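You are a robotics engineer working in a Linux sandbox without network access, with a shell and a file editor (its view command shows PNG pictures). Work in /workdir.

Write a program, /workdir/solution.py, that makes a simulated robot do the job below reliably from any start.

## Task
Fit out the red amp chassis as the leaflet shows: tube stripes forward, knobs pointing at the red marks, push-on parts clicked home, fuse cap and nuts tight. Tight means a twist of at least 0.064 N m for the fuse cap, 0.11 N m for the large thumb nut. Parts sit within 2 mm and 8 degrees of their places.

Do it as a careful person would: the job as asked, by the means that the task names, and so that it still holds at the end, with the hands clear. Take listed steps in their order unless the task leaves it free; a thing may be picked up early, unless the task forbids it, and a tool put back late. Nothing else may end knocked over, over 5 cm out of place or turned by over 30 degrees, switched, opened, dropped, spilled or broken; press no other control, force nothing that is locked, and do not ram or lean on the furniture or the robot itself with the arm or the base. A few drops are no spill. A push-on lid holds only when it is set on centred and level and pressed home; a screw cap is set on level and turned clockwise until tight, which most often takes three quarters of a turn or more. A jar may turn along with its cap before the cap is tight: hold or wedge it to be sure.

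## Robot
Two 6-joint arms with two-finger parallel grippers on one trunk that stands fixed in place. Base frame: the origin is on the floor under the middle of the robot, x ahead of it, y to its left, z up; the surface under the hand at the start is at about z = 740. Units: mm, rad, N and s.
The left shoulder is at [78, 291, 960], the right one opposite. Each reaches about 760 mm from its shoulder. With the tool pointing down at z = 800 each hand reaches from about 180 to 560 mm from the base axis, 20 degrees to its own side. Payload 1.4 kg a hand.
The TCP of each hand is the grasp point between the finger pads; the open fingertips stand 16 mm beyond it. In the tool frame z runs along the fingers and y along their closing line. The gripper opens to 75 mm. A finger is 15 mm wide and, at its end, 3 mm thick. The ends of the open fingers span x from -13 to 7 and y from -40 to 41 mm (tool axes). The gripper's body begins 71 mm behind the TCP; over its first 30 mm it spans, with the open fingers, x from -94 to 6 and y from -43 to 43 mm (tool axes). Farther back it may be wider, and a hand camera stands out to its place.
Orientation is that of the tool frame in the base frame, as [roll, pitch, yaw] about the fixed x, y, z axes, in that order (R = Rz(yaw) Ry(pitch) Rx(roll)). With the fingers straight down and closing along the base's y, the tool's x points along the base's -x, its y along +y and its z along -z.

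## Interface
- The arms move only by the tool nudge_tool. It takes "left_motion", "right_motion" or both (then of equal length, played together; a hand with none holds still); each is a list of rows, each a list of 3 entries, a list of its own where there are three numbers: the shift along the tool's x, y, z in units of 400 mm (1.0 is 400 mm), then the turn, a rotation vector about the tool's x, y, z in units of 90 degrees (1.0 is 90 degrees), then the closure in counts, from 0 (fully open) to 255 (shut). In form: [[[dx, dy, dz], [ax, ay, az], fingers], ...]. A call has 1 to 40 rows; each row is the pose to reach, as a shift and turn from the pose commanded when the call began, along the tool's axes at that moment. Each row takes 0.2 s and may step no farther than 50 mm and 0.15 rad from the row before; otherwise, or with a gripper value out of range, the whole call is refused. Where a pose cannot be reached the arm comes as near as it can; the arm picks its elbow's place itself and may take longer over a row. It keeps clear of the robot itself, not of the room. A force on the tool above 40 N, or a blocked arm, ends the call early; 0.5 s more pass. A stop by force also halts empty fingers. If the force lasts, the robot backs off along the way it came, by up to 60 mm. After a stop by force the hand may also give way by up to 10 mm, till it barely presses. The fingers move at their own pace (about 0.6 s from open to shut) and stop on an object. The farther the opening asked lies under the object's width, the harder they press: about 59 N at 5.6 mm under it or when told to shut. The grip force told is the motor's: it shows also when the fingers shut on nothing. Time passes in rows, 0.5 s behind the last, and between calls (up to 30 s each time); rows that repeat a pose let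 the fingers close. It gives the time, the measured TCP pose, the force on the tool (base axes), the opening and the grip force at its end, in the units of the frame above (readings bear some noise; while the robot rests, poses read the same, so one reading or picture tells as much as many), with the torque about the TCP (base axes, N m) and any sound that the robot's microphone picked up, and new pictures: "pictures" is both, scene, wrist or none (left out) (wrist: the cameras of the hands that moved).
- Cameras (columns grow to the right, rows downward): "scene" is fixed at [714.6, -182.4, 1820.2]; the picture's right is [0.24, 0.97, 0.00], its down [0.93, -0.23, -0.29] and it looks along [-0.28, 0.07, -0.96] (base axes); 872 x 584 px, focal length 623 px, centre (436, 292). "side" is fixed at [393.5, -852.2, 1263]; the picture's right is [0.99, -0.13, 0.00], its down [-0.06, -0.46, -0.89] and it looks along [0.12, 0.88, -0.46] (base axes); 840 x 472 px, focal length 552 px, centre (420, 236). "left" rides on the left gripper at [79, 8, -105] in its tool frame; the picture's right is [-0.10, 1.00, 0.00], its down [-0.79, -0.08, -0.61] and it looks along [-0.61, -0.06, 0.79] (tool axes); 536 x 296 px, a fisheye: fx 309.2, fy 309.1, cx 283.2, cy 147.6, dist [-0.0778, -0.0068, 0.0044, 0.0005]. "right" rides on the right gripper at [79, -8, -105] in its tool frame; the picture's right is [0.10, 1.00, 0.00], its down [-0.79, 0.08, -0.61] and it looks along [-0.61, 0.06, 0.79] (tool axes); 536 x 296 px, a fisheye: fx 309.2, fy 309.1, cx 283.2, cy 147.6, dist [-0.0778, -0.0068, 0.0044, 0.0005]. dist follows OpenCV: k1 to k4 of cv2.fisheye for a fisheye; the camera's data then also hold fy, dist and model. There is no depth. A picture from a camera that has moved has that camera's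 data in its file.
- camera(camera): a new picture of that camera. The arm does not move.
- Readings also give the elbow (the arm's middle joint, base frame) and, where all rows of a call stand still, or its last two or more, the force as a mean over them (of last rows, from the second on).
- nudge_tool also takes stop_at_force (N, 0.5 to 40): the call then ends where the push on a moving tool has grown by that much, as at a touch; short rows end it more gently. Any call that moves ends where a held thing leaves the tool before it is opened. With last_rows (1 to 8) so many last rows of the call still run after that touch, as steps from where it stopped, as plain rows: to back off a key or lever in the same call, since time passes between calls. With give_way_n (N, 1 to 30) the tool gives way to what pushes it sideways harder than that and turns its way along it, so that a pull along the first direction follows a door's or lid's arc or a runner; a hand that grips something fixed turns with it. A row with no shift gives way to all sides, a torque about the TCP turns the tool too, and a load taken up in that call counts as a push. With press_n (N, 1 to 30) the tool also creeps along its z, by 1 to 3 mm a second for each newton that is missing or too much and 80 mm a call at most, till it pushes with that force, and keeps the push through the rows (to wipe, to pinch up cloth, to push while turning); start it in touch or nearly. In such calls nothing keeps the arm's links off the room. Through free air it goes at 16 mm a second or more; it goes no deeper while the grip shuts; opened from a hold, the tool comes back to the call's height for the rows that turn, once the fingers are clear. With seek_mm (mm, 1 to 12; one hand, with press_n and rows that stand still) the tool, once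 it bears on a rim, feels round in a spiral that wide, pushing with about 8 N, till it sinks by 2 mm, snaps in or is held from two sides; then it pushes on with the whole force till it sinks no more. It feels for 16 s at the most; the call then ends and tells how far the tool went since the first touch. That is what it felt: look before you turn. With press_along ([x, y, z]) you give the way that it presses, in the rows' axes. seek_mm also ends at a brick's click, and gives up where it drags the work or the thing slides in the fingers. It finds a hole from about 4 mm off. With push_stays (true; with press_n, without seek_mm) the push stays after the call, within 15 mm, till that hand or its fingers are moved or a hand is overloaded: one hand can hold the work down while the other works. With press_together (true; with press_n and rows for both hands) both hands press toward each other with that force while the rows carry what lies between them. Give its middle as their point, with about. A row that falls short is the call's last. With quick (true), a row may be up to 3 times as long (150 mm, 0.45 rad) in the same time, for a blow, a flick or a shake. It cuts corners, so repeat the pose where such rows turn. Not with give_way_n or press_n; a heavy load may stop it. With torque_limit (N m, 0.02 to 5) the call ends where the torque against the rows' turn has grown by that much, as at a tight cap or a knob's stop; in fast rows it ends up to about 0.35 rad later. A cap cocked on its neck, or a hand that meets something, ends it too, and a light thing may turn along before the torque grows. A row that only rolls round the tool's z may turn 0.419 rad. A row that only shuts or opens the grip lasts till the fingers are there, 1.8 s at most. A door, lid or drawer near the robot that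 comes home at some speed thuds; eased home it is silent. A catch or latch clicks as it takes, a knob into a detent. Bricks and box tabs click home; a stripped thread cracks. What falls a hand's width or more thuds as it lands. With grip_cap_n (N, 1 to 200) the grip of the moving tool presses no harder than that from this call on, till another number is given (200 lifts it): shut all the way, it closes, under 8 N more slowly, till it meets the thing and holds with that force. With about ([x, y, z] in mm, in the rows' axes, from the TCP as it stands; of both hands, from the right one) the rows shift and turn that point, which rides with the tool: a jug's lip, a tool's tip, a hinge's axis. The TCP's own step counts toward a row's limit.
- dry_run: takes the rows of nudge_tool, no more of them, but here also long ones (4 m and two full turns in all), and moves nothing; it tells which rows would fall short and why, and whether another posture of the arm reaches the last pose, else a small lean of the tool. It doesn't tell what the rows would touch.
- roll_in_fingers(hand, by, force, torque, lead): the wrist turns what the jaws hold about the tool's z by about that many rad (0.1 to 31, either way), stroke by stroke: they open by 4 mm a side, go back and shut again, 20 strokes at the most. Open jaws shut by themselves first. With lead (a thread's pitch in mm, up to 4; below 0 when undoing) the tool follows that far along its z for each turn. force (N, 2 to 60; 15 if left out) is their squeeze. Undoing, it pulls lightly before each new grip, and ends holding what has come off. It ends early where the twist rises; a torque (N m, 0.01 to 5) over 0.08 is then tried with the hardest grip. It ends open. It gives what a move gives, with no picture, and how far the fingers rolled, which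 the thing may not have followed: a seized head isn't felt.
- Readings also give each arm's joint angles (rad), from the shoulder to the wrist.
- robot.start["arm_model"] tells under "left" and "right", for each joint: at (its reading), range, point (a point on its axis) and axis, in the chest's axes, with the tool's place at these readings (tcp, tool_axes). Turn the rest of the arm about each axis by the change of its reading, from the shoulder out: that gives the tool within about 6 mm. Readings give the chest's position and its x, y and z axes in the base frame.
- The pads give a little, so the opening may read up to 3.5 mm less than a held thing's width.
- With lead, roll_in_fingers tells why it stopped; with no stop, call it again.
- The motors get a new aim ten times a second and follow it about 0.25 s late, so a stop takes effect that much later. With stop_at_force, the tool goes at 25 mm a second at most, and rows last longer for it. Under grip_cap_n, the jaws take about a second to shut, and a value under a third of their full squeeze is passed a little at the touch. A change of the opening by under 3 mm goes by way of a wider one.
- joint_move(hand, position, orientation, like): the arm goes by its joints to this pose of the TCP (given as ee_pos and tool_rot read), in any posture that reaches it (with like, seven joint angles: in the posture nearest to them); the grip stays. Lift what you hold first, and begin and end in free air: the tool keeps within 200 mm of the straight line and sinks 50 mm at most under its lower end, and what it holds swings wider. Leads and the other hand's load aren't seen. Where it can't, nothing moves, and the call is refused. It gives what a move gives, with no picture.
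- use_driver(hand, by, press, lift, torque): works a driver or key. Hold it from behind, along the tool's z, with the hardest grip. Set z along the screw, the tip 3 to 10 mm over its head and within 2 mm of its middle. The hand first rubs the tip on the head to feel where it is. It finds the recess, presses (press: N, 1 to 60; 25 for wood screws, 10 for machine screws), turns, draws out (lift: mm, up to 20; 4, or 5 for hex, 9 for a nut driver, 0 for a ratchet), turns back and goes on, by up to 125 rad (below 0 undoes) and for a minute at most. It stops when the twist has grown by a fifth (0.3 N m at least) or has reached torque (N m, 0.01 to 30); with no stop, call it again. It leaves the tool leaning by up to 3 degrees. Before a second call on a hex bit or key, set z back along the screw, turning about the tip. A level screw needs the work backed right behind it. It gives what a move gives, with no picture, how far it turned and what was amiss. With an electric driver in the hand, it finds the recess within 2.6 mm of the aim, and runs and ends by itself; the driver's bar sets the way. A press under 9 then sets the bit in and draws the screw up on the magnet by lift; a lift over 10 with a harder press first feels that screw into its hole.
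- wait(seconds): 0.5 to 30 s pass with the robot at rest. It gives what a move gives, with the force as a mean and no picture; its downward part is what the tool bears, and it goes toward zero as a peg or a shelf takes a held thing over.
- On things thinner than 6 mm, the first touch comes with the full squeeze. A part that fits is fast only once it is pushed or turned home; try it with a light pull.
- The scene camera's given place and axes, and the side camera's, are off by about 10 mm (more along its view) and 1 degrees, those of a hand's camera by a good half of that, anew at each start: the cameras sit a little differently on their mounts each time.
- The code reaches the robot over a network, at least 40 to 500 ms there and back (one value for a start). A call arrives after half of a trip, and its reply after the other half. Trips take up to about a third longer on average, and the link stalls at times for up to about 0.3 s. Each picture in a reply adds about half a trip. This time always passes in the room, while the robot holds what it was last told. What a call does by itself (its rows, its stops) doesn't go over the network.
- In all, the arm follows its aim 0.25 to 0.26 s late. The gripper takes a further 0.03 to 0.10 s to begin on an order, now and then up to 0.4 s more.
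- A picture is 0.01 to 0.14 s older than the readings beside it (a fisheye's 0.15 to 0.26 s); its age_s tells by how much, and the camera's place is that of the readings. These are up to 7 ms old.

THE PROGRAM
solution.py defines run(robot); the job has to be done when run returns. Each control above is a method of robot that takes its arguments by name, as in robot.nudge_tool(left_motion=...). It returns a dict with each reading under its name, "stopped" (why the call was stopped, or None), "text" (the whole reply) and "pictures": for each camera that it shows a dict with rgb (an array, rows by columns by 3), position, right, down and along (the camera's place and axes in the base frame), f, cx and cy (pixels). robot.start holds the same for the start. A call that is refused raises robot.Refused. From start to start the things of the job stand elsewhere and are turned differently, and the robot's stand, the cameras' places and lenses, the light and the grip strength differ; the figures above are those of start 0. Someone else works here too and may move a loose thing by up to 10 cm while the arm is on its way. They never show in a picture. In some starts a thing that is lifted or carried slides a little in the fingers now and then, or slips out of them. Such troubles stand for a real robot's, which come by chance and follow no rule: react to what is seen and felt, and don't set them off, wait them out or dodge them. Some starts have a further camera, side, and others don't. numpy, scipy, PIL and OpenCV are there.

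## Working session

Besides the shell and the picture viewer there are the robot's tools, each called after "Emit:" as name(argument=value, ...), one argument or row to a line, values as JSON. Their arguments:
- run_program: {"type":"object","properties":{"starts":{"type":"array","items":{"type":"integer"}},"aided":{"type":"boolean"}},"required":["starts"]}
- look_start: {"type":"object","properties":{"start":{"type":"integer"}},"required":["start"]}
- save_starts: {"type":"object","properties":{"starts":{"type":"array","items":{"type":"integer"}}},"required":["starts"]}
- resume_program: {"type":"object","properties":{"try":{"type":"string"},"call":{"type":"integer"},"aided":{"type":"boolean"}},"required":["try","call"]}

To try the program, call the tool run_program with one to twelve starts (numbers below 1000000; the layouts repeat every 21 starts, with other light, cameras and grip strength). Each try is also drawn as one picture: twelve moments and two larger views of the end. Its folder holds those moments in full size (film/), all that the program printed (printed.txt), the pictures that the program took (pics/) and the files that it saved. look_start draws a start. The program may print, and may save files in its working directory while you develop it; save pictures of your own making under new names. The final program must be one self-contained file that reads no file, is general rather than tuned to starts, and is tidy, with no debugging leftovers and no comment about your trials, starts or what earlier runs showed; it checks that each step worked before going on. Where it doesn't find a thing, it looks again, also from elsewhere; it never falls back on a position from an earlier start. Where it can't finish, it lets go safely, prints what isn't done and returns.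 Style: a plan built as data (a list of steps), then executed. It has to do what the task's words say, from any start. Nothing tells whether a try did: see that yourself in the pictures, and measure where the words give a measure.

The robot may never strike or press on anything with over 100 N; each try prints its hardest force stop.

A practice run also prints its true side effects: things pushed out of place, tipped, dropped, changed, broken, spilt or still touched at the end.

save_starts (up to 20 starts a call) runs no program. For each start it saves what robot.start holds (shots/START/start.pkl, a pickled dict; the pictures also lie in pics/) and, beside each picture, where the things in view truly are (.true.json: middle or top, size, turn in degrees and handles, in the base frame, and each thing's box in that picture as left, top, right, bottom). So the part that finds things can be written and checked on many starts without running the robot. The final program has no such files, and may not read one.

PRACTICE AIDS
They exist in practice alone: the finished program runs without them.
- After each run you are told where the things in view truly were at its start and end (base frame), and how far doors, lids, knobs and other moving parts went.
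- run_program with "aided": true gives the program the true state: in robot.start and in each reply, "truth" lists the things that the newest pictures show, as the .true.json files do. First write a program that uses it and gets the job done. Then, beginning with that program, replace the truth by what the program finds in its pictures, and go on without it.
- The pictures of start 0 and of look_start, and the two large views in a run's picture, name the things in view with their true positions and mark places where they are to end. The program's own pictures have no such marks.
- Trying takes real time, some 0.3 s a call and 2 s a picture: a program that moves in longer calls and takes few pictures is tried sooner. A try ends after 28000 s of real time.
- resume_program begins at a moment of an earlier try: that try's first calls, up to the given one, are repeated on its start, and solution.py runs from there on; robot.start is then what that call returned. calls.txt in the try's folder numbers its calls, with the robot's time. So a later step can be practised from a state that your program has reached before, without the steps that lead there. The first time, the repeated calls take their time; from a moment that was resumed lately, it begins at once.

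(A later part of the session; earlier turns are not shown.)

Emit:
run_program(
  starts=[0,1,2,4,5,6,7,8,11,12],
  aided=true,
)

```text
start 0: the program ran to its end; ended at 369 s after 135 calls; force stops 0; side effects: none; picture: runs/012_start0/film.png
truly, at the start (base frame, mm): amp chassis middle [510.0, -5.0, 841.0], turned -90.0 degrees; ceramic fuse middle [485.0, -240.0, 765.0], turned -90.0 degrees; tube guard middle [343.0, -5.0, 766.0], turned -90.0 degrees; small preamp tube middle [540.0, 230.0, 780.0], turned -90.0 degrees; tube shield middle [373.0, 413.0, 773.0], turned -136.0 degrees; small preamp tube middle [557.0, 378.0, 768.0], turned 174.0 degrees; tube shield middle [321.0, 141.0, 782.0], turned -153.0 degrees; black power tube middle [640.0, -160.0, 755.0], turned 5.0 degrees; black power tube middle [642.0, -270.0, 783.0], turned -94.0 degrees; brown rectifier tube middle [496.0, -358.0, 766.0], turned 144.0 degrees; pointer knob middle [301.0, 226.0, 759.0], turned -169.0 degrees; pointer knob middle [372.0, 313.0, 759.0], turned 98.0 degrees; pointer knob middle [466.0, 348.0, 759.0], turned -97.0 degrees; green pilot jewel middle [328.0, -357.0, 758.0], turned 44.0 degrees; fuse cap middle [407.0, -220.0, 760.0], turned 52.0 degrees; large thumb nut middle [290.0, -221.0, 745.0], turned 106.0 degrees
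truly, at the end (base frame, mm): amp chassis middle [510.0, -5.0, 841.0], turned -90.0 degrees; ceramic fuse middle [485.0, -240.0, 765.0], turned -90.0 degrees; tube guard middle [343.0, -5.0, 766.0], turned -90.0 degrees; small preamp tube middle [540.0, 230.0, 780.0], turned -90.0 degrees; tube shield middle [373.0, 413.0, 773.0], turned -136.0 degrees; small preamp tube middle [557.0, 378.0, 768.0], turned 174.0 degrees; tube shield middle [321.0, 141.0, 782.0], turned -153.0 degrees; black power tube middle [640.0, -160.0, 755.0], turned 5.0 degrees; black power tube middle [642.0, -270.0, 783.0], turned -94.0 degrees; brown rectifier tube middle [496.0, -358.0, 766.0], turned 144.0 degrees; pointer knob middle [301.0, 226.0, 759.0], turned -169.0 degrees; pointer knob middle [372.0, 313.0, 759.0], turned 98.0 degrees; pointer knob middle [466.0, 348.0, 759.0], turned -97.0 degrees; green pilot jewel middle [328.0, -357.0, 758.0], turned 44.0 degrees; fuse cap middle [407.0, -220.0, 760.0], turned 52.0 degrees; large thumb nut middle [290.0, -221.0, 745.0], turned 106.0 degrees
cpu 77 [25, 30] [223. -63.]

start 1: the program ran to its end; ended at 385 s after 135 calls; force stops 0; side effects: none; picture: runs/012_start1/film.png
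truly, at the start (base frame, mm): amp chassis middle [410.0, -105.0, 841.0], turned -90.0 degrees; ceramic fuse middle [385.0, -340.0, 765.0], turned -90.0 degrees; tube guard middle [243.0, -105.0, 766.0], turned -90.0 degrees; small preamp tube middle [479.0, 157.0, 760.0], turned -162.0 degrees; tube shield middle [309.0, 289.0, 754.0], turned -1.0 degrees; small preamp tube middle [413.0, 267.0, 768.0], turned 160.0 degrees; tube shield middle [224.0, 79.0, 782.0], turned -114.0 degrees; black power tube middle [511.0, -342.0, 792.0], turned 165.0 degrees; black power tube middle [507.0, -423.0, 792.0], turned 55.0 degrees; brown rectifier tube middle [341.0, -447.0, 767.0], turned 68.0 degrees; pointer knob middle [283.0, 124.0, 759.0], turned 22.0 degrees; pointer knob middle [216.0, 146.0, 759.0], turned 154.0 degrees; pointer knob middle [239.0, 274.0, 750.0], turned -113.0 degrees; green pilot jewel middle [402.0, -492.0, 749.0], turned 44.0 degrees; fuse cap middle [290.0, -323.0, 760.0], turned 138.0 degrees; large thumb nut middle [237.0, -328.0, 754.0], turned 158.0 degrees
truly, at the end (base frame, mm): amp chassis middle [410.0, -105.0, 841.0], turned -90.0 degrees; ceramic fuse middle [385.0, -340.0, 765.0], turned -90.0 degrees; tube guard middle [243.0, -105.0, 766.0], turned -90.0 degrees; small preamp tube middle [479.0, 157.0, 760.0], turned -162.0 degrees; tube shield middle [309.0, 289.0, 754.0], turned -1.0 degrees; small preamp tube middle [413.0, 267.0, 768.0], turned 160.0 degrees; tube shield middle [224.0, 79.0, 782.0], turned -114.0 degrees; black power tube middle [511.0, -342.0, 792.0], turned 165.0 degrees; black power tube middle [507.0, -423.0, 792.0], turned 55.0 degrees; brown rectifier tube middle [341.0, -447.0, 767.0], turned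 68.0 degrees; pointer knob middle [283.0, 124.0, 759.0], turned 22.0 degrees; pointer knob middle [257.0, 200.0, 759.0], turned 156.0 degrees; pointer knob middle [239.0, 274.0, 750.0], turned -113.0 degrees; green pilot jewel middle [402.0, -492.0, 749.0], turned 44.0 degrees; fuse cap middle [290.0, -323.0, 760.0], turned 138.0 degrees; large thumb nut middle [237.0, -328.0, 754.0], turned 158.0 degrees
cpu 83 [22, 28] [ 209. -119.]

start 2: the program ran to its end; ended at 364 s after 135 calls; force stops 0; side effects: none; picture: runs/012_start2/film.png
truly, at the start (base frame, mm): amp chassis middle [510.0, -55.0, 841.0], turned -90.0 degrees; ceramic fuse middle [485.0, -290.0, 765.0], turned -90.0 degrees; tube guard middle [343.0, -55.0, 766.0], turned -90.0 degrees; small preamp tube middle [504.0, 217.0, 777.0], turned -36.0 degrees; tube shield middle [338.0, 101.0, 782.0], turned 112.0 degrees; small preamp tube middle [546.0, 281.0, 777.0], turned 99.0 degrees; tube shield middle [408.0, 323.0, 773.0], turned -15.0 degrees; black power tube middle [488.0, -321.0, 764.0], turned -91.0 degrees; black power tube middle [604.0, -355.0, 792.0], turned 70.0 degrees; brown rectifier tube middle [431.0, -403.0, 766.0], turned -180.0 degrees; pointer knob middle [377.0, 179.0, 759.0], turned -115.0 degrees; pointer knob middle [287.0, 190.0, 753.0], turned 173.0 degrees; pointer knob middle [418.0, 267.0, 759.0], turned -90.0 degrees; green pilot jewel middle [607.0, -272.0, 758.0], turned -124.0 degrees; fuse cap middle [410.0, -290.0, 760.0], turned -90.0 degrees; large thumb nut middle [331.0, -218.0, 754.0], turned -64.0 degrees
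truly, at the end (base frame, mm): amp chassis middle [510.0, -55.0, 841.0], turned -90.0 degrees; ceramic fuse middle [485.0, -290.0, 765.0], turned -90.0 degrees; tube guard middle [343.0, -55.0, 766.0], turned -90.0 degrees; small preamp tube middle [504.0, 217.0, 777.0], turned -36.0 degrees; tube shield middle [338.0, 101.0, 782.0], turned 112.0 degrees; small preamp tube middle [546.0, 281.0, 777.0], turned 99.0 degrees; tube shield middle [408.0, 323.0, 773.0], turned -15.0 degrees; black power tube middle [488.0, -321.0, 764.0], turned -91.0 degrees; black power tube middle [604.0, -355.0, 792.0], turned 70.0 degrees; brown rectifier tube middle [431.0, -403.0, 766.0], turned -180.0 degrees; pointer knob middle [377.0, 179.0, 759.0], turned -115.0 degrees; pointer knob middle [287.0, 190.0, 753.0], turned 173.0 degrees; pointer knob middle [418.0, 267.0, 759.0], turned -90.0 degrees; green pilot jewel middle [607.0, -272.0, 758.0], turned -124.0 degrees; fuse cap middle [410.0, -290.0, 760.0], turned -90.0 degrees; large thumb nut middle [331.0, -218.0, 754.0], turned -64.0 degrees
cpu 82 [25, 25] [251. -98.]

start 4: the program ran to its end; ended at 358 s after 135 calls; force stops 0; side effects: none; picture: runs/012_start4/film.png
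truly, at the start (base frame, mm): amp chassis middle [410.0, 45.0, 841.0], turned -90.0 degrees; ceramic fuse middle [385.0, -190.0, 765.0], turned -90.0 degrees; tube guard middle [243.0, 45.0, 766.0], turned -90.0 degrees; small preamp tube middle [446.0, 308.0, 777.0], turned -178.0 degrees; tube shield middle [447.0, 448.0, 773.0], turned 92.0 degrees; small preamp tube middle [456.0, 389.0, 777.0], turned -156.0 degrees; tube shield middle [317.0, 446.0, 773.0], turned -153.0 degrees; black power tube middle [460.0, -190.0, 794.0], turned -90.0 degrees; black power tube middle [460.0, -265.0, 794.0], turned -90.0 degrees; brown rectifier tube middle [396.0, -310.0, 766.0], turned 125.0 degrees; pointer knob middle [217.0, 275.0, 759.0], turned -125.0 degrees; pointer knob middle [320.0, 335.0, 759.0], turned -126.0 degrees; pointer knob middle [236.0, 352.0, 759.0], turned 127.0 degrees; green pilot jewel middle [548.0, -157.0, 749.0], turned -13.0 degrees; fuse cap middle [331.0, -246.0, 760.0], turned -84.0 degrees; large thumb nut middle [210.0, -101.0, 754.0], turned 149.0 degrees
truly, at the end (base frame, mm): amp chassis middle [410.0, 45.0, 841.0], turned -90.0 degrees; ceramic fuse middle [385.0, -190.0, 765.0], turned -90.0 degrees; tube guard middle [243.0, 45.0, 766.0], turned -90.0 degrees; small preamp tube middle [446.0, 308.0, 777.0], turned -178.0 degrees; tube shield middle [447.0, 448.0, 773.0], turned 92.0 degrees; small preamp tube middle [456.0, 389.0, 777.0], turned -156.0 degrees; tube shield middle [317.0, 446.0, 773.0], turned -153.0 degrees; black power tube middle [460.0, -190.0, 794.0], turned -90.0 degrees; black power tube middle [460.0, -265.0, 794.0], turned -90.0 degrees; brown rectifier tube middle [396.0, -310.0, 766.0], turned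 125.0 degrees; pointer knob middle [217.0, 275.0, 759.0], turned -125.0 degrees; pointer knob middle [320.0, 335.0, 759.0], turned -126.0 degrees; pointer knob middle [236.0, 352.0, 759.0], turned 127.0 degrees; green pilot jewel middle [548.0, -157.0, 749.0], turned -13.0 degrees; fuse cap middle [382.0, -230.0, 760.0], turned -88.0 degrees; large thumb nut middle [210.0, -101.0, 754.0], turned 149.0 degrees
cpu 88 [26, 23] [181.   7.]

start 5: the program ran to its end; ended at 404 s after 138 calls; force stops 0; side effects: none; picture: runs/012_start5/film.png
truly, at the start (base frame, mm): amp chassis middle [410.0, 45.0, 841.0], turned -90.0 degrees; ceramic fuse middle [385.0, -190.0, 765.0], turned -89.0 degrees; tube guard middle [243.0, 45.0, 766.0], turned -90.0 degrees; small preamp tube middle [401.0, 267.0, 777.0], turned -61.0 degrees; tube shield middle [493.0, 358.0, 782.0], turned 138.0 degrees; small preamp tube middle [417.0, 327.0, 777.0], turned -124.0 degrees; tube shield middle [587.0, 358.0, 773.0], turned -59.0 degrees; black power tube middle [580.0, -181.0, 755.0], turned 90.0 degrees; black power tube middle [388.0, -224.0, 764.0], turned -130.0 degrees; brown rectifier tube middle [350.0, -345.0, 758.0], turned 117.0 degrees; pointer knob middle [263.0, 251.0, 759.0], turned -124.0 degrees; pointer knob middle [282.0, 300.0, 759.0], turned -90.0 degrees; pointer knob middle [305.0, 497.0, 750.0], turned -31.0 degrees; green pilot jewel middle [281.0, -111.0, 758.0], turned 177.0 degrees; fuse cap middle [312.0, -152.0, 760.0], turned -19.0 degrees; large thumb nut middle [238.0, -104.0, 754.0], turned -174.0 degrees
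truly, at the end (base frame, mm): amp chassis middle [410.0, 45.0, 841.0], turned -90.0 degrees; ceramic fuse middle [385.0, -190.0, 765.0], turned -89.0 degrees; tube guard middle [243.0, 45.0, 766.0], turned -90.0 degrees; small preamp tube middle [401.0, 267.0, 777.0], turned -61.0 degrees; tube shield middle [493.0, 358.0, 782.0], turned 138.0 degrees; small preamp tube middle [417.0, 327.0, 777.0], turned -124.0 degrees; tube shield middle [587.0, 358.0, 773.0], turned -59.0 degrees; black power tube middle [580.0, -181.0, 755.0], turned 90.0 degrees; black power tube middle [388.0, -224.0, 764.0], turned -130.0 degrees; brown rectifier tube middle [350.0, -345.0, 758.0], turned 117.0 degrees; pointer knob middle [263.0, 251.0, 759.0], turned -124.0 degrees; pointer knob middle [282.0, 300.0, 759.0], turned -90.0 degrees; pointer knob middle [305.0, 497.0, 750.0], turned -31.0 degrees; green pilot jewel middle [281.0, -111.0, 758.0], turned 177.0 degrees; fuse cap middle [312.0, -152.0, 760.0], turned -19.0 degrees; large thumb nut middle [238.0, -104.0, 754.0], turned -174.0 degrees
cpu 87 [27, 30] [265. -98.]

start 6: the program ran to its end; ended at 425 s after 137 calls; force stops 0; side effects: none; picture: runs/012_start6/film.png
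truly, at the start (base frame, mm): amp chassis middle [460.0, -55.0, 841.0], turned -90.0 degrees; ceramic fuse middle [435.0, -290.0, 765.0], turned -90.0 degrees; tube guard middle [293.0, -55.0, 766.0], turned -90.0 degrees; small preamp tube middle [485.0, 218.0, 777.0], turned 10.0 degrees; tube shield middle [540.0, 213.0, 782.0], turned -27.0 degrees; small preamp tube middle [485.0, 347.0, 768.0], turned 113.0 degrees; tube shield middle [431.0, 349.0, 773.0], turned 16.0 degrees; black power tube middle [544.0, -282.0, 792.0], turned -25.0 degrees; black power tube middle [562.0, -338.0, 792.0], turned -6.0 degrees; brown rectifier tube middle [415.0, -404.0, 767.0], turned -102.0 degrees; pointer knob middle [350.0, 168.0, 759.0], turned -111.0 degrees; pointer knob middle [295.0, 208.0, 759.0], turned 154.0 degrees; pointer knob middle [317.0, 350.0, 750.0], turned 31.0 degrees; green pilot jewel middle [287.0, -350.0, 758.0], turned -54.0 degrees; fuse cap middle [391.0, -263.0, 760.0], turned -117.0 degrees; large thumb nut middle [265.0, -244.0, 754.0], turned 37.0 degrees
truly, at the end (base frame, mm): amp chassis middle [460.0, -55.0, 841.0], turned -90.0 degrees; ceramic fuse middle [435.0, -290.0, 765.0], turned -90.0 degrees; tube guard middle [293.0, -55.0, 766.0], turned -90.0 degrees; small preamp tube middle [485.0, 218.0, 777.0], turned 10.0 degrees; tube shield middle [540.0, 213.0, 782.0], turned -27.0 degrees; small preamp tube middle [485.0, 347.0, 768.0], turned 113.0 degrees; tube shield middle [431.0, 349.0, 773.0], turned 16.0 degrees; black power tube middle [544.0, -282.0, 792.0], turned -25.0 degrees; black power tube middle [562.0, -338.0, 792.0], turned -6.0 degrees; brown rectifier tube middle [415.0, -404.0, 767.0], turned -102.0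 degrees; pointer knob middle [350.0, 168.0, 759.0], turned -111.0 degrees; pointer knob middle [295.0, 208.0, 759.0], turned 154.0 degrees; pointer knob middle [317.0, 350.0, 750.0], turned 31.0 degrees; green pilot jewel middle [287.0, -350.0, 758.0], turned -54.0 degrees; fuse cap middle [391.0, -263.0, 760.0], turned -117.0 degrees; large thumb nut middle [265.0, -244.0, 754.0], turned 37.0 degrees
cpu 94 [27, 31] [195.  77.]

start 7: the program ran to its end; ended at 437 s after 137 calls; force stops 0; side effects: none; picture: runs/012_start7/film.png
truly, at the start (base frame, mm): amp chassis middle [510.0, 95.0, 841.0], turned -90.0 degrees; ceramic fuse middle [485.0, -140.0, 765.0], turned -90.0 degrees; tube guard middle [343.0, 95.0, 766.0], turned -90.0 degrees; small preamp tube middle [516.0, 333.0, 777.0], turned 180.0 degrees; tube shield middle [654.0, 292.0, 754.0], turned -119.0 degrees; small preamp tube middle [536.0, 452.0, 777.0], turned 98.0 degrees; tube shield middle [433.0, 495.0, 773.0], turned -151.0 degrees; black power tube middle [597.0, -164.0, 792.0], turned 83.0 degrees; black power tube middle [642.0, -241.0, 783.0], turned -2.0 degrees; brown rectifier tube middle [456.0, -324.0, 758.0], turned 49.0 degrees; pointer knob middle [278.0, 300.0, 750.0], turned -175.0 degrees; pointer knob middle [362.0, 324.0, 759.0], turned -156.0 degrees; pointer knob middle [276.0, 369.0, 751.0], turned -100.0 degrees; green pilot jewel middle [411.0, -297.0, 749.0], turned 3.0 degrees; fuse cap middle [450.0, -129.0, 760.0], turned -109.0 degrees; large thumb nut middle [356.0, -88.0, 754.0], turned -61.0 degrees
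truly, at the end (base frame, mm): amp chassis middle [510.0, 95.0, 841.0], turned -90.0 degrees; tube guard middle [343.0, 95.0, 766.0], turned -90.0 degrees; small preamp tube middle [516.0, 333.0, 777.0], turned 180.0 degrees; tube shield middle [654.0, 292.0, 754.0], turned -119.0 degrees; small preamp tube middle [536.0, 452.0, 777.0], turned 98.0 degrees; tube shield middle [433.0, 495.0, 773.0], turned -151.0 degrees; black power tube middle [597.0, -164.0, 792.0], turned 83.0 degrees; black power tube middle [642.0, -241.0, 783.0], turned -2.0 degrees; brown rectifier tube middle [456.0, -324.0, 758.0], turned 49.0 degrees; pointer knob middle [278.0, 300.0, 750.0], turned -175.0 degrees; pointer knob middle [362.0, 324.0, 759.0], turned -156.0 degrees; pointer knob middle [276.0, 369.0, 751.0], turned -100.0 degrees; green pilot jewel middle [411.0, -297.0, 749.0], turned 3.0 degrees; fuse cap middle [450.0, -129.0, 760.0], turned -109.0 degrees; large thumb nut middle [356.0, -88.0, 754.0], turned -61.0 degrees; large thumb nut middle [393.0, -165.0, 754.0], turned 111.0 degrees
cpu 88 [23, 30] [181. -35.]

start 8: the program ran to its end; ended at 200 s after 79 calls; force stops 0; side effects: none; picture: runs/012_start8/film.png
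truly, at the start (base frame, mm): amp chassis middle [560.0, -5.0, 841.0], turned -90.0 degrees; ceramic fuse middle [535.0, -240.0, 765.0], turned -90.0 degrees; tube guard middle [393.0, -5.0, 766.0], turned -90.0 degrees; small preamp tube middle [621.0, 235.0, 777.0], turned -111.0 degrees; tube shield middle [560.0, 227.0, 782.0], turned -90.0 degrees; small preamp tube middle [587.0, 341.0, 777.0], turned -43.0 degrees; tube shield middle [468.0, 331.0, 782.0], turned -70.0 degrees; black power tube middle [610.0, -240.0, 794.0], turned -90.0 degrees; black power tube middle [661.0, -344.0, 792.0], turned -161.0 degrees; brown rectifier tube middle [565.0, -366.0, 766.0], turned 160.0 degrees; pointer knob middle [366.0, 215.0, 759.0], turned -47.0 degrees; pointer knob middle [509.0, 262.0, 759.0], turned 68.0 degrees; pointer knob middle [420.0, 373.0, 751.0], turned 156.0 degrees; green pilot jewel middle [686.0, -171.0, 749.0], turned 133.0 degrees; fuse cap middle [425.0, -276.0, 760.0], turned 61.0 degrees; large thumb nut middle [360.0, -169.0, 754.0], turned -159.0 degrees
truly, at the end (base frame, mm): amp chassis middle [560.0, -5.0, 841.0], turned -90.0 degrees; ceramic fuse middle [535.0, -240.0, 765.0], turned -90.0 degrees; tube guard middle [393.0, -5.0, 766.0], turned -90.0 degrees; small preamp tube middle [621.0, 235.0, 777.0], turned -111.0 degrees; tube shield middle [560.0, 227.0, 782.0], turned -90.0 degrees; small preamp tube middle [587.0, 341.0, 777.0], turned -43.0 degrees; tube shield middle [468.0, 331.0, 782.0], turned -70.0 degrees; black power tube middle [610.0, -240.0, 794.0], turned -90.0 degrees; black power tube middle [661.0, -344.0, 792.0], turned -161.0 degrees; brown rectifier tube middle [565.0, -366.0, 766.0], turned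 160.0 degrees; pointer knob middle [366.0, 215.0, 759.0], turned -47.0 degrees; pointer knob middle [509.0, 262.0, 759.0], turned 68.0 degrees; pointer knob middle [420.0, 373.0, 751.0], turned 156.0 degrees; green pilot jewel middle [686.0, -171.0, 749.0], turned 133.0 degrees; fuse cap middle [425.0, -276.0, 760.0], turned 61.0 degrees; large thumb nut middle [360.0, -169.0, 754.0], turned -159.0 degrees
TROUBLE no place to look from
cpu 48 [8, 22] [ 181. -105.]

start 11: the program ran to its end; ended at 437 s after 136 calls; force stops 0; side effects: none; picture: runs/012_start11/film.png
truly, at the start (base frame, mm): amp chassis middle [560.0, 45.0, 841.0], turned -90.0 degrees; ceramic fuse middle [535.0, -190.0, 765.0], turned -90.0 degrees; tube guard middle [393.0, 45.0, 766.0], turned -90.0 degrees; small preamp tube middle [540.0, 322.0, 759.0], turned 113.0 degrees; tube shield middle [388.0, 362.0, 782.0], turned -143.0 degrees; small preamp tube middle [586.0, 421.0, 768.0], turned 91.0 degrees; tube shield middle [631.0, 319.0, 782.0], turned -14.0 degrees; black power tube middle [549.0, -155.0, 764.0], turned -104.0 degrees; black power tube middle [681.0, -239.0, 783.0], turned -142.0 degrees; brown rectifier tube middle [462.0, -228.0, 767.0], turned 47.0 degrees; pointer knob middle [354.0, 285.0, 759.0], turned -73.0 degrees; pointer knob middle [482.0, 332.0, 759.0], turned 138.0 degrees; pointer knob middle [337.0, 355.0, 750.0], turned 177.0 degrees; green pilot jewel middle [455.0, -149.0, 758.0], turned 71.0 degrees; fuse cap middle [412.0, -140.0, 760.0], turned -82.0 degrees; large thumb nut middle [372.0, -146.0, 754.0], turned -155.0 degrees
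truly, at the end (base frame, mm): amp chassis middle [560.0, 45.0, 841.0], turned -90.0 degrees; ceramic fuse middle [535.0, -190.0, 765.0], turned -90.0 degrees; tube guard middle [393.0, 45.0, 766.0], turned -90.0 degrees; small preamp tube middle [540.0, 322.0, 759.0], turned 113.0 degrees; tube shield middle [388.0, 362.0, 782.0], turned -143.0 degrees; small preamp tube middle [586.0, 421.0, 768.0], turned 91.0 degrees; tube shield middle [631.0, 319.0, 782.0], turned -14.0 degrees; black power tube middle [549.0, -155.0, 764.0], turned -104.0 degrees; black power tube middle [681.0, -239.0, 783.0], turned -142.0 degrees; brown rectifier tube middle [462.0, -228.0, 767.0], turned 47.0 degrees; pointer knob middle [354.0, 285.0, 759.0], turned -73.0 degrees; pointer knob middle [482.0, 332.0, 759.0], turned 138.0 degrees; pointer knob middle [337.0, 355.0, 750.0], turned 177.0 degrees; green pilot jewel middle [455.0, -149.0, 758.0], turned 71.0 degrees; fuse cap middle [430.0, -116.0, 760.0], turned -88.0 degrees; large thumb nut middle [372.0, -146.0, 754.0], turned -155.0 degrees
cpu 87 [25, 29] [258.  63.]

start 12: the program ran to its end; ended at 374 s after 135 calls; force stops 0; side effects: none; picture: runs/012_start12/film.png
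truly, at the start (base frame, mm): amp chassis middle [510.0, 45.0, 841.0], turned -90.0 degrees; ceramic fuse middle [485.0, -190.0, 765.0], turned -90.0 degrees; tube guard middle [343.0, 45.0, 766.0], turned -90.0 degrees; small preamp tube middle [540.0, 280.0, 780.0], turned -90.0 degrees; tube shield middle [622.0, 439.0, 754.0], turned -15.0 degrees; small preamp tube middle [540.0, 393.0, 777.0], turned -134.0 degrees; tube shield middle [354.0, 437.0, 773.0], turned -157.0 degrees; black power tube middle [650.0, -164.0, 759.0], turned 107.0 degrees; black power tube middle [504.0, -393.0, 755.0], turned 88.0 degrees; brown rectifier tube middle [441.0, -280.0, 767.0], turned 175.0 degrees; pointer knob middle [353.0, 219.0, 759.0], turned 128.0 degrees; pointer knob middle [412.0, 289.0, 759.0], turned -15.0 degrees; pointer knob middle [464.0, 391.0, 759.0], turned -173.0 degrees; green pilot jewel middle [507.0, -420.0, 748.0], turned -32.0 degrees; fuse cap middle [397.0, -153.0, 760.0], turned -167.0 degrees; large thumb nut middle [334.0, -135.0, 754.0], turned 88.0 degrees
truly, at the end (base frame, mm): amp chassis middle [510.0, 45.0, 841.0], turned -90.0 degrees; tube guard middle [343.0, 45.0, 766.0], turned -90.0 degrees; small preamp tube middle [540.0, 280.0, 780.0], turned -90.0 degrees; tube shield middle [622.0, 439.0, 754.0], turned -15.0 degrees; small preamp tube middle [540.0, 393.0, 777.0], turned -134.0 degrees; tube shield middle [354.0, 437.0, 773.0], turned -157.0 degrees; black power tube middle [650.0, -164.0, 759.0], turned 107.0 degrees; black power tube middle [504.0, -393.0, 755.0], turned 88.0 degrees; brown rectifier tube middle [441.0, -280.0, 767.0], turned 175.0 degrees; pointer knob middle [353.0, 219.0, 759.0], turned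 128.0 degrees; pointer knob middle [412.0, 289.0, 759.0], turned -15.0 degrees; pointer knob middle [464.0, 391.0, 759.0], turned -173.0 degrees; green pilot jewel middle [507.0, -420.0, 748.0], turned -32.0 degrees; fuse cap middle [397.0, -153.0, 760.0], turned -167.0 degrees; large thumb nut middle [334.0, -135.0, 754.0], turned 88.0 degrees; large thumb nut middle [323.0, -249.0, 754.0], turned -122.0 degrees
cpu 91 [22, 24] [251. 119.]
```

Emit:
run_program(
  starts=[13,14,15,17,18,19,20,24,51,52],
  aided=true,
)

```text
start 13: the program ran to its end; ended at 411 s after 135 calls; force stops 0; side effects: none; picture: runs/013_start13/film.png
truly, at the start (base frame, mm): amp chassis middle [460.0, 95.0, 841.0], turned -90.0 degrees; ceramic fuse middle [435.0, -140.0, 765.0], turned -90.0 degrees; tube guard middle [293.0, 95.0, 766.0], turned -90.0 degrees; small preamp tube middle [490.0, 330.0, 780.0], turned -90.0 degrees; tube shield middle [556.0, 363.0, 782.0], turned 24.0 degrees; small preamp tube middle [508.0, 415.0, 777.0], turned -150.0 degrees; tube shield middle [610.0, 179.0, 773.0], turned -161.0 degrees; black power tube middle [643.0, -162.0, 755.0], turned -167.0 degrees; black power tube middle [498.0, -292.0, 760.0], turned 174.0 degrees; brown rectifier tube middle [372.0, -366.0, 758.0], turned -130.0 degrees; pointer knob middle [217.0, 276.0, 749.0], turned 138.0 degrees; pointer knob middle [322.0, 332.0, 759.0], turned 161.0 degrees; pointer knob middle [272.0, 366.0, 759.0], turned -14.0 degrees; green pilot jewel middle [260.0, -189.0, 758.0], turned 101.0 degrees; fuse cap middle [342.0, -115.0, 760.0], turned -132.0 degrees; large thumb nut middle [294.0, -126.0, 754.0], turned 27.0 degrees
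truly, at the end (base frame, mm): amp chassis middle [460.0, 95.0, 841.0], turned -90.0 degrees; tube guard middle [293.0, 95.0, 766.0], turned -90.0 degrees; small preamp tube middle [490.0, 330.0, 780.0], turned -90.0 degrees; tube shield middle [556.0, 363.0, 782.0], turned 24.0 degrees; small preamp tube middle [508.0, 415.0, 777.0], turned -150.0 degrees; tube shield middle [610.0, 179.0, 773.0], turned -161.0 degrees; black power tube middle [643.0, -162.0, 755.0], turned -167.0 degrees; black power tube middle [498.0, -292.0, 760.0], turned 174.0 degrees; brown rectifier tube middle [372.0, -366.0, 758.0], turned -130.0 degrees; pointer knob middle [217.0, 276.0, 749.0], turned 138.0 degrees; pointer knob middle [322.0, 332.0, 759.0], turned 161.0 degrees; pointer knob middle [272.0, 366.0, 759.0], turned -14.0 degrees; green pilot jewel middle [260.0, -189.0, 758.0], turned 101.0 degrees; fuse cap middle [342.0, -115.0, 760.0], turned -132.0 degrees; large thumb nut middle [294.0, -126.0, 754.0], turned 27.0 degrees; large thumb nut middle [327.0, -178.0, 754.0], turned -57.0 degrees
cpu 93 [25, 24] [258. -91.]

start 14: the program ran to its end; ended at 447 s after 135 calls; force stops 0; side effects: none; picture: runs/013_start14/film.png
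truly, at the start (base frame, mm): amp chassis middle [560.0, 95.0, 841.0], turned -90.0 degrees; ceramic fuse middle [535.0, -140.0, 765.0], turned -90.0 degrees; tube guard middle [393.0, 95.0, 766.0], turned -90.0 degrees; small preamp tube middle [619.0, 324.0, 777.0], turned -98.0 degrees; tube shield middle [436.0, 267.0, 782.0], turned 92.0 degrees; small preamp tube middle [601.0, 493.0, 768.0], turned 144.0 degrees; tube shield middle [408.0, 487.0, 773.0], turned -96.0 degrees; black power tube middle [701.0, -129.0, 755.0], turned -83.0 degrees; black power tube middle [610.0, -215.0, 794.0], turned -90.0 degrees; brown rectifier tube middle [421.0, -194.0, 767.0], turned 22.0 degrees; pointer knob middle [384.0, 280.0, 759.0], turned -119.0 degrees; pointer knob middle [473.0, 362.0, 759.0], turned 65.0 degrees; pointer knob middle [490.0, 449.0, 759.0], turned -105.0 degrees; green pilot jewel middle [665.0, -206.0, 758.0], turned -27.0 degrees; fuse cap middle [471.0, -100.0, 760.0], turned 118.0 degrees; large thumb nut middle [384.0, -48.0, 754.0], turned -88.0 degrees
truly, at the end (base frame, mm): amp chassis middle [560.0, 95.0, 841.0], turned -90.0 degrees; ceramic fuse middle [535.0, -140.0, 765.0], turned -90.0 degrees; tube guard middle [393.0, 95.0, 766.0], turned -90.0 degrees; small preamp tube middle [619.0, 324.0, 777.0], turned -98.0 degrees; tube shield middle [436.0, 267.0, 782.0], turned 92.0 degrees; small preamp tube middle [601.0, 493.0, 768.0], turned 144.0 degrees; tube shield middle [408.0, 487.0, 773.0], turned -96.0 degrees; black power tube middle [701.0, -129.0, 755.0], turned -83.0 degrees; black power tube middle [610.0, -215.0, 794.0], turned -90.0 degrees; brown rectifier tube middle [421.0, -194.0, 767.0], turned 22.0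 degrees; pointer knob middle [384.0, 280.0, 759.0], turned -119.0 degrees; pointer knob middle [473.0, 362.0, 759.0], turned 65.0 degrees; pointer knob middle [490.0, 449.0, 759.0], turned -105.0 degrees; green pilot jewel middle [665.0, -206.0, 758.0], turned -27.0 degrees; fuse cap middle [471.0, -100.0, 760.0], turned 118.0 degrees; large thumb nut middle [384.0, -48.0, 754.0], turned -88.0 degrees
cpu 92 [26, 25] [237.   0.]

start 15: the program ran to its end; ended at 427 s after 141 calls; force stops 0; side effects: none; picture: runs/013_start15/film.png
truly, at the start (base frame, mm): amp chassis middle [510.0, -5.0, 841.0], turned -90.0 degrees; tube guard middle [343.0, -5.0, 766.0], turned -90.0 degrees; small preamp tube middle [517.0, 221.0, 777.0], turned 89.0 degrees; tube shield middle [462.0, 397.0, 773.0], turned -15.0 degrees; small preamp tube middle [512.0, 314.0, 777.0], turned -130.0 degrees; tube shield middle [341.0, 393.0, 754.0], turned -23.0 degrees; black power tube middle [599.0, -251.0, 792.0], turned -22.0 degrees; black power tube middle [560.0, -315.0, 794.0], turned -90.0 degrees; brown rectifier tube middle [460.0, -241.0, 767.0], turned 19.0 degrees; pointer knob middle [382.0, 173.0, 759.0], turned -11.0 degrees; pointer knob middle [282.0, 212.0, 750.0], turned -156.0 degrees; pointer knob middle [312.0, 303.0, 759.0], turned -148.0 degrees; green pilot jewel middle [429.0, -385.0, 749.0], turned 155.0 degrees; fuse cap middle [419.0, -219.0, 760.0], turned 65.0 degrees; large thumb nut middle [280.0, -215.0, 745.0], turned 124.0 degrees; large thumb nut middle [350.0, -265.0, 754.0], turned -90.0 degrees
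truly, at the end (base frame, mm): amp chassis middle [510.0, -5.0, 841.0], turned -90.0 degrees; tube guard middle [343.0, -5.0, 766.0], turned -90.0 degrees; small preamp tube middle [517.0, 221.0, 777.0], turned 89.0 degrees; tube shield middle [462.0, 397.0, 773.0], turned -15.0 degrees; small preamp tube middle [512.0, 314.0, 777.0], turned -130.0 degrees; tube shield middle [341.0, 393.0, 754.0], turned -23.0 degrees; black power tube middle [599.0, -251.0, 792.0], turned -22.0 degrees; black power tube middle [560.0, -315.0, 794.0], turned -90.0 degrees; brown rectifier tube middle [460.0, -241.0, 767.0], turned 19.0 degrees; pointer knob middle [382.0, 173.0, 759.0], turned -11.0 degrees; pointer knob middle [282.0, 212.0, 750.0], turned -156.0 degrees; pointer knob middle [312.0, 303.0, 759.0], turned -148.0 degrees; green pilot jewel middle [492.0, -452.0, 749.0], turned -137.0 degrees; fuse cap middle [419.0, -219.0, 760.0], turned 65.0 degrees; large thumb nut middle [280.0, -215.0, 745.0], turned 124.0 degrees; large thumb nut middle [350.0, -265.0, 754.0], turned -90.0 degrees
cpu 95 [26, 28] [209. -21.]

start 17: the program ran to its end; ended at 468 s after 148 calls; force stops 0; side effects: none; picture: runs/013_start17/film.png
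truly, at the start (base frame, mm): amp chassis middle [460.0, 95.0, 841.0], turned -90.0 degrees; ceramic fuse middle [435.0, -140.0, 765.0], turned -90.0 degrees; tube guard middle [293.0, 95.0, 766.0], turned -90.0 degrees; small preamp tube middle [499.0, 304.0, 777.0], turned -19.0 degrees; tube shield middle [276.0, 243.0, 782.0], turned -165.0 degrees; small preamp tube middle [504.0, 416.0, 777.0], turned -20.0 degrees; tube shield middle [414.0, 452.0, 782.0], turned -2.0 degrees; black power tube middle [598.0, -195.0, 783.0], turned 129.0 degrees; black power tube middle [472.0, -296.0, 755.0], turned 131.0 degrees; brown rectifier tube middle [439.0, -282.0, 792.0], turned -28.0 degrees; pointer knob middle [407.0, 293.0, 759.0], turned -101.0 degrees; pointer knob middle [216.0, 325.0, 749.0], turned 34.0 degrees; pointer knob middle [264.0, 394.0, 759.0], turned -100.0 degrees; green pilot jewel middle [401.0, -105.0, 758.0], turned 60.0 degrees; fuse cap middle [382.0, -159.0, 760.0], turned 118.0 degrees; large thumb nut middle [356.0, -104.0, 754.0], turned -120.0 degrees
truly, at the end (base frame, mm): amp chassis middle [460.0, 95.0, 841.0], turned -90.0 degrees; ceramic fuse middle [435.0, -140.0, 765.0], turned -90.0 degrees; tube guard middle [293.0, 95.0, 766.0], turned -90.0 degrees; small preamp tube middle [499.0, 304.0, 777.0], turned -19.0 degrees; tube shield middle [276.0, 243.0, 782.0], turned -165.0 degrees; small preamp tube middle [504.0, 416.0, 777.0], turned -20.0 degrees; tube shield middle [414.0, 452.0, 782.0], turned -2.0 degrees; black power tube middle [598.0, -195.0, 783.0], turned 129.0 degrees; black power tube middle [477.0, -305.0, 756.0], turned 132.0 degrees; brown rectifier tube middle [462.0, -263.0, 766.0], turned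 -36.0 degrees; pointer knob middle [407.0, 293.0, 759.0], turned -101.0 degrees; pointer knob middle [216.0, 325.0, 749.0], turned 34.0 degrees; pointer knob middle [264.0, 394.0, 759.0], turned -100.0 degrees; green pilot jewel middle [401.0, -105.0, 758.0], turned 60.0 degrees; fuse cap middle [382.0, -159.0, 760.0], turned 118.0 degrees; large thumb nut middle [356.0, -104.0, 754.0], turned -120.0 degrees
cpu 112 [29, 35] [223. -56.]

start 18: the program ran to its end; ended at 440 s after 136 calls; force stops 0; side effects: none; picture: runs/013_start18/film.png
truly, at the start (base frame, mm): amp chassis middle [510.0, -105.0, 841.0], turned -90.0 degrees; ceramic fuse middle [485.0, -340.0, 765.0], turned -90.0 degrees; tube guard middle [343.0, -105.0, 766.0], turned -90.0 degrees; small preamp tube middle [559.0, 162.0, 777.0], turned -18.0 degrees; tube shield middle [364.0, 48.0, 782.0], turned -92.0 degrees; small preamp tube middle [512.0, 247.0, 777.0], turned -135.0 degrees; tube shield middle [504.0, 185.0, 782.0], turned 116.0 degrees; black power tube middle [560.0, -340.0, 794.0], turned -90.0 degrees; black power tube middle [572.0, -448.0, 792.0], turned -79.0 degrees; brown rectifier tube middle [509.0, -464.0, 767.0], turned -98.0 degrees; pointer knob middle [372.0, 111.0, 759.0], turned -102.0 degrees; pointer knob middle [422.0, 164.0, 759.0], turned 120.0 degrees; pointer knob middle [322.0, 299.0, 750.0], turned -24.0 degrees; green pilot jewel middle [338.0, -400.0, 758.0], turned -35.0 degrees; fuse cap middle [444.0, -352.0, 760.0], turned 92.0 degrees; large thumb nut middle [323.0, -248.0, 754.0], turned 2.0 degrees
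truly, at the end (base frame, mm): amp chassis middle [510.0, -105.0, 841.0], turned -90.0 degrees; ceramic fuse middle [485.0, -340.0, 765.0], turned -90.0 degrees; tube guard middle [343.0, -105.0, 766.0], turned -90.0 degrees; small preamp tube middle [559.0, 162.0, 777.0], turned -18.0 degrees; tube shield middle [364.0, 48.0, 782.0], turned -92.0 degrees; small preamp tube middle [512.0, 247.0, 777.0], turned -135.0 degrees; tube shield middle [504.0, 185.0, 782.0], turned 116.0 degrees; black power tube middle [560.0, -340.0, 794.0], turned -90.0 degrees; black power tube middle [572.0, -448.0, 792.0], turned -79.0 degrees; brown rectifier tube middle [509.0, -464.0, 767.0], turned -98.0 degrees; pointer knob middle [372.0, 111.0, 759.0], turned -102.0 degrees; pointer knob middle [422.0, 164.0, 759.0], turned 120.0 degrees; pointer knob middle [322.0, 299.0, 750.0], turned -24.0 degrees; green pilot jewel middle [338.0, -400.0, 758.0], turned -35.0 degrees; fuse cap middle [444.0, -352.0, 760.0], turned 92.0 degrees; large thumb nut middle [323.0, -248.0, 754.0], turned 2.0 degrees
cpu 102 [27, 26] [237. -63.]

start 19: the program ran to its end; ended at 423 s after 135 calls; force stops 0; side effects: none; picture: runs/013_start19/film.png
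truly, at the start (base frame, mm): amp chassis middle [560.0, -5.0, 841.0], turned -90.0 degrees; ceramic fuse middle [535.0, -240.0, 765.0], turned -90.0 degrees; tube guard middle [393.0, -5.0, 766.0], turned -90.0 degrees; small preamp tube middle [563.0, 275.0, 777.0], turned 48.0 degrees; tube shield middle [713.0, 256.0, 754.0], turned 2.0 degrees; small preamp tube middle [609.0, 352.0, 777.0], turned -28.0 degrees; tube shield middle [333.0, 6.0, 773.0], turned -45.0 degrees; black power tube middle [652.0, -209.0, 792.0], turned 18.0 degrees; black power tube middle [610.0, -315.0, 794.0], turned -90.0 degrees; brown rectifier tube middle [513.0, -341.0, 768.0], turned -124.0 degrees; pointer knob middle [383.0, 194.0, 759.0], turned -175.0 degrees; pointer knob middle [472.0, 218.0, 759.0], turned -53.0 degrees; pointer knob middle [356.0, 290.0, 759.0], turned -121.0 degrees; green pilot jewel middle [439.0, -179.0, 758.0], turned -146.0 degrees; fuse cap middle [486.0, -245.0, 760.0], turned -163.0 degrees; large thumb nut middle [330.0, -189.0, 745.0], turned 41.0 degrees
truly, at the end (base frame, mm): amp chassis middle [560.0, -5.0, 841.0], turned -90.0 degrees; ceramic fuse middle [535.0, -240.0, 765.0], turned -90.0 degrees; tube guard middle [393.0, -5.0, 766.0], turned -90.0 degrees; small preamp tube middle [563.0, 275.0, 777.0], turned 48.0 degrees; tube shield middle [713.0, 256.0, 754.0], turned 2.0 degrees; small preamp tube middle [609.0, 352.0, 777.0], turned -28.0 degrees; tube shield middle [333.0, 6.0, 773.0], turned -45.0 degrees; black power tube middle [652.0, -209.0, 792.0], turned 18.0 degrees; black power tube middle [610.0, -315.0, 794.0], turned -90.0 degrees; brown rectifier tube middle [513.0, -341.0, 768.0], turned -124.0 degrees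; pointer knob middle [383.0, 194.0, 759.0], turned -175.0 degrees; pointer knob middle [472.0, 218.0, 759.0], turned -53.0 degrees; pointer knob middle [356.0, 290.0, 759.0], turned -121.0 degrees; green pilot jewel middle [439.0, -179.0, 758.0], turned -146.0 degrees; fuse cap middle [486.0, -245.0, 760.0], turned -163.0 degrees; large thumb nut middle [330.0, -189.0, 745.0], turned 41.0 degrees
cpu 104 [25, 30] [244. -42.]

start 20: the program ran to its end; ended at 398 s after 136 calls; force stops 0; side effects: none; picture: runs/013_start20/film.png
truly, at the start (base frame, mm): amp chassis middle [460.0, 45.0, 841.0], turned -90.0 degrees; ceramic fuse middle [435.0, -190.0, 765.0], turned -90.0 degrees; tube guard middle [293.0, 45.0, 766.0], turned -90.0 degrees; small preamp tube middle [516.0, 293.0, 777.0], turned 162.0 degrees; tube shield middle [388.0, 361.0, 782.0], turned 29.0 degrees; small preamp tube middle [528.0, 332.0, 777.0], turned -74.0 degrees; tube shield middle [468.0, 449.0, 773.0], turned 18.0 degrees; black power tube middle [555.0, -162.0, 792.0], turned 59.0 degrees; black power tube middle [510.0, -265.0, 794.0], turned -90.0 degrees; brown rectifier tube middle [407.0, -290.0, 767.0], turned 50.0 degrees; pointer knob middle [377.0, 275.0, 759.0], turned -13.0 degrees; pointer knob middle [332.0, 300.0, 759.0], turned -90.0 degrees; pointer knob middle [265.0, 342.0, 759.0], turned -178.0 degrees; green pilot jewel middle [605.0, -127.0, 749.0], turned -103.0 degrees; fuse cap middle [337.0, -232.0, 760.0], turned -3.0 degrees; large thumb nut middle [234.0, -145.0, 745.0], turned 47.0 degrees
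truly, at the end (base frame, mm): amp chassis middle [460.0, 45.0, 841.0], turned -90.0 degrees; ceramic fuse middle [435.0, -190.0, 765.0], turned -90.0 degrees; tube guard middle [293.0, 45.0, 766.0], turned -90.0 degrees; small preamp tube middle [516.0, 293.0, 777.0], turned 162.0 degrees; tube shield middle [388.0, 361.0, 782.0], turned 29.0 degrees; small preamp tube middle [528.0, 332.0, 777.0], turned -74.0 degrees; tube shield middle [468.0, 449.0, 773.0], turned 18.0 degrees; black power tube middle [555.0, -162.0, 792.0], turned 59.0 degrees; black power tube middle [510.0, -265.0, 794.0], turned -90.0 degrees; brown rectifier tube middle [407.0, -290.0, 767.0], turned 50.0 degrees; pointer knob middle [377.0, 275.0, 759.0], turned -13.0 degrees; pointer knob middle [332.0, 300.0, 759.0], turned -90.0 degrees; pointer knob middle [265.0, 342.0, 759.0], turned -178.0 degrees; green pilot jewel middle [605.0, -127.0, 749.0], turned -103.0 degrees; fuse cap middle [337.0, -232.0, 760.0], turned -3.0 degrees; large thumb nut middle [234.0, -145.0, 745.0], turned 47.0 degrees
cpu 91 [28, 29] [195.  49.]

start 24: the program ran to its end; ended at 386 s after 137 calls; force stops 0; side effects: none; picture: runs/013_start24/film.png
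truly, at the start (base frame, mm): amp chassis middle [408.0, 27.0, 841.0], turned -91.0 degrees; ceramic fuse middle [385.0, -240.0, 765.0], turned -90.0 degrees; tube guard middle [243.0, -5.0, 766.0], turned -90.0 degrees; small preamp tube middle [435.0, 254.0, 766.0], turned -172.0 degrees; tube shield middle [518.0, 228.0, 782.0], turned -88.0 degrees; small preamp tube middle [421.0, 342.0, 777.0], turned 77.0 degrees; tube shield middle [338.0, 329.0, 782.0], turned -106.0 degrees; black power tube middle [535.0, -219.0, 783.0], turned 130.0 degrees; black power tube middle [446.0, -391.0, 759.0], turned -56.0 degrees; brown rectifier tube middle [411.0, -389.0, 761.0], turned 0.0 degrees; pointer knob middle [251.0, 171.0, 759.0], turned -89.0 degrees; pointer knob middle [314.0, 254.0, 759.0], turned -153.0 degrees; pointer knob middle [246.0, 290.0, 759.0], turned 108.0 degrees; green pilot jewel middle [570.0, -329.0, 748.0], turned 54.0 degrees; fuse cap middle [349.0, -204.0, 760.0], turned -106.0 degrees; large thumb nut middle [247.0, -150.0, 754.0], turned 128.0 degrees
truly, at the end (base frame, mm): amp chassis middle [408.0, 27.0, 841.0], turned -91.0 degrees; ceramic fuse middle [385.0, -240.0, 765.0], turned -90.0 degrees; tube guard middle [243.0, -5.0, 766.0], turned -90.0 degrees; small preamp tube middle [435.0, 254.0, 766.0], turned -172.0 degrees; tube shield middle [518.0, 228.0, 782.0], turned -88.0 degrees; small preamp tube middle [421.0, 342.0, 777.0], turned 77.0 degrees; tube shield middle [338.0, 329.0, 782.0], turned -106.0 degrees; black power tube middle [535.0, -219.0, 783.0], turned 130.0 degrees; black power tube middle [446.0, -391.0, 759.0], turned -56.0 degrees; brown rectifier tube middle [411.0, -389.0, 761.0], turned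 0.0 degrees; pointer knob middle [251.0, 171.0, 759.0], turned -89.0 degrees; pointer knob middle [314.0, 254.0, 759.0], turned -153.0 degrees; pointer knob middle [246.0, 290.0, 759.0], turned 108.0 degrees; green pilot jewel middle [570.0, -329.0, 748.0], turned 54.0 degrees; fuse cap middle [349.0, -204.0, 760.0], turned -106.0 degrees; large thumb nut middle [247.0, -150.0, 754.0], turned 128.0 degrees
cpu 94 [25, 30] [258. 119.]

start 51: the program ran to its end; ended at 373 s after 139 calls; force stops 0; side effects: none; picture: runs/013_start51/film.png
truly, at the start (base frame, mm): amp chassis middle [560.0, -5.0, 841.0], turned -90.0 degrees; tube guard middle [393.0, -5.0, 766.0], turned -90.0 degrees; small preamp tube middle [588.0, 265.0, 777.0], turned -86.0 degrees; tube shield middle [736.0, 160.0, 773.0], turned -162.0 degrees; small preamp tube middle [570.0, 332.0, 777.0], turned 27.0 degrees; tube shield middle [484.0, 197.0, 782.0], turned 112.0 degrees; black power tube middle [693.0, -285.0, 783.0], turned -102.0 degrees; black power tube middle [709.0, -324.0, 756.0], turned -109.0 degrees; brown rectifier tube middle [511.0, -345.0, 767.0], turned 57.0 degrees; pointer knob middle [389.0, 194.0, 759.0], turned 84.0 degrees; pointer knob middle [365.0, 248.0, 759.0], turned 13.0 degrees; pointer knob middle [395.0, 318.0, 759.0], turned 10.0 degrees; green pilot jewel middle [716.0, -298.0, 748.0], turned -25.0 degrees; fuse cap middle [437.0, -291.0, 760.0], turned 49.0 degrees; large thumb nut middle [417.0, -217.0, 754.0], turned 142.0 degrees; large thumb nut middle [373.0, -245.0, 754.0], turned 117.0 degrees
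truly, at the end (base frame, mm): amp chassis middle [560.0, -5.0, 841.0], turned -90.0 degrees; ceramic fuse middle [535.0, -240.0, 765.0], turned -90.0 degrees; tube guard middle [393.0, -5.0, 766.0], turned -90.0 degrees; small preamp tube middle [588.0, 265.0, 777.0], turned -86.0 degrees; tube shield middle [736.0, 160.0, 773.0], turned -162.0 degrees; small preamp tube middle [570.0, 332.0, 777.0], turned 27.0 degrees; tube shield middle [484.0, 197.0, 782.0], turned 112.0 degrees; black power tube middle [693.0, -285.0, 783.0], turned -102.0 degrees; black power tube middle [709.0, -324.0, 756.0], turned -109.0 degrees; brown rectifier tube middle [511.0, -345.0, 767.0], turned 57.0 degrees; pointer knob middle [389.0, 194.0, 759.0], turned 84.0 degrees; pointer knob middle [365.0, 248.0, 759.0], turned 13.0 degrees; pointer knob middle [395.0, 318.0, 759.0], turned 10.0 degrees; green pilot jewel middle [716.0, -298.0, 748.0], turned -25.0 degrees; fuse cap middle [437.0, -291.0, 760.0], turned 49.0 degrees; large thumb nut middle [417.0, -217.0, 754.0], turned 142.0 degrees
cpu 90 [26, 28] [237.  42.]

start 52: the program ran to its end; ended at 420 s after 140 calls; force stops 0; side effects: none; picture: runs/013_start52/film.png
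truly, at the start (base frame, mm): amp chassis middle [510.0, -5.0, 841.0], turned -90.0 degrees; ceramic fuse middle [485.0, -240.0, 765.0], turned -90.0 degrees; tube guard middle [343.0, -5.0, 766.0], turned -90.0 degrees; small preamp tube middle [582.0, 195.0, 759.0], turned 47.0 degrees; tube shield middle [402.0, 314.0, 782.0], turned 126.0 degrees; small preamp tube middle [524.0, 260.0, 777.0], turned -19.0 degrees; tube shield middle [586.0, 329.0, 782.0], turned 165.0 degrees; black power tube middle [631.0, -276.0, 783.0], turned 171.0 degrees; black power tube middle [644.0, -337.0, 783.0], turned 3.0 degrees; brown rectifier tube middle [588.0, -439.0, 758.0], turned 121.0 degrees; pointer knob middle [355.0, 180.0, 759.0], turned 40.0 degrees; pointer knob middle [424.0, 206.0, 759.0], turned -134.0 degrees; pointer knob middle [351.0, 274.0, 759.0], turned 112.0 degrees; green pilot jewel middle [524.0, -377.0, 749.0], turned 88.0 degrees; fuse cap middle [428.0, -201.0, 760.0], turned 2.0 degrees; large thumb nut middle [388.0, -185.0, 754.0], turned 94.0 degrees
truly, at the end (base frame, mm): amp chassis middle [510.0, -5.0, 841.0], turned -90.0 degrees; ceramic fuse middle [485.0, -240.0, 765.0], turned -90.0 degrees; tube guard middle [343.0, -5.0, 766.0], turned -90.0 degrees; small preamp tube middle [582.0, 195.0, 759.0], turned 47.0 degrees; tube shield middle [402.0, 314.0, 782.0], turned 126.0 degrees; small preamp tube middle [524.0, 260.0, 777.0], turned -19.0 degrees; tube shield middle [586.0, 329.0, 782.0], turned 165.0 degrees; black power tube middle [596.0, -257.0, 773.0], turned -137.0 degrees; black power tube middle [643.0, -337.0, 783.0], turned 3.0 degrees; brown rectifier tube middle [588.0, -439.0, 758.0], turned 121.0 degrees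; pointer knob middle [355.0, 180.0, 759.0], turned 40.0 degrees; pointer knob middle [424.0, 206.0, 759.0], turned -134.0 degrees; pointer knob middle [351.0, 274.0, 759.0], turned 112.0 degrees; green pilot jewel middle [524.0, -377.0, 749.0], turned 88.0 degrees; fuse cap middle [428.0, -201.0, 760.0], turned 2.0 degrees; large thumb nut middle [388.0, -185.0, 754.0], turned 94.0 degrees
cpu 103 [27, 24] [146.  63.]
```

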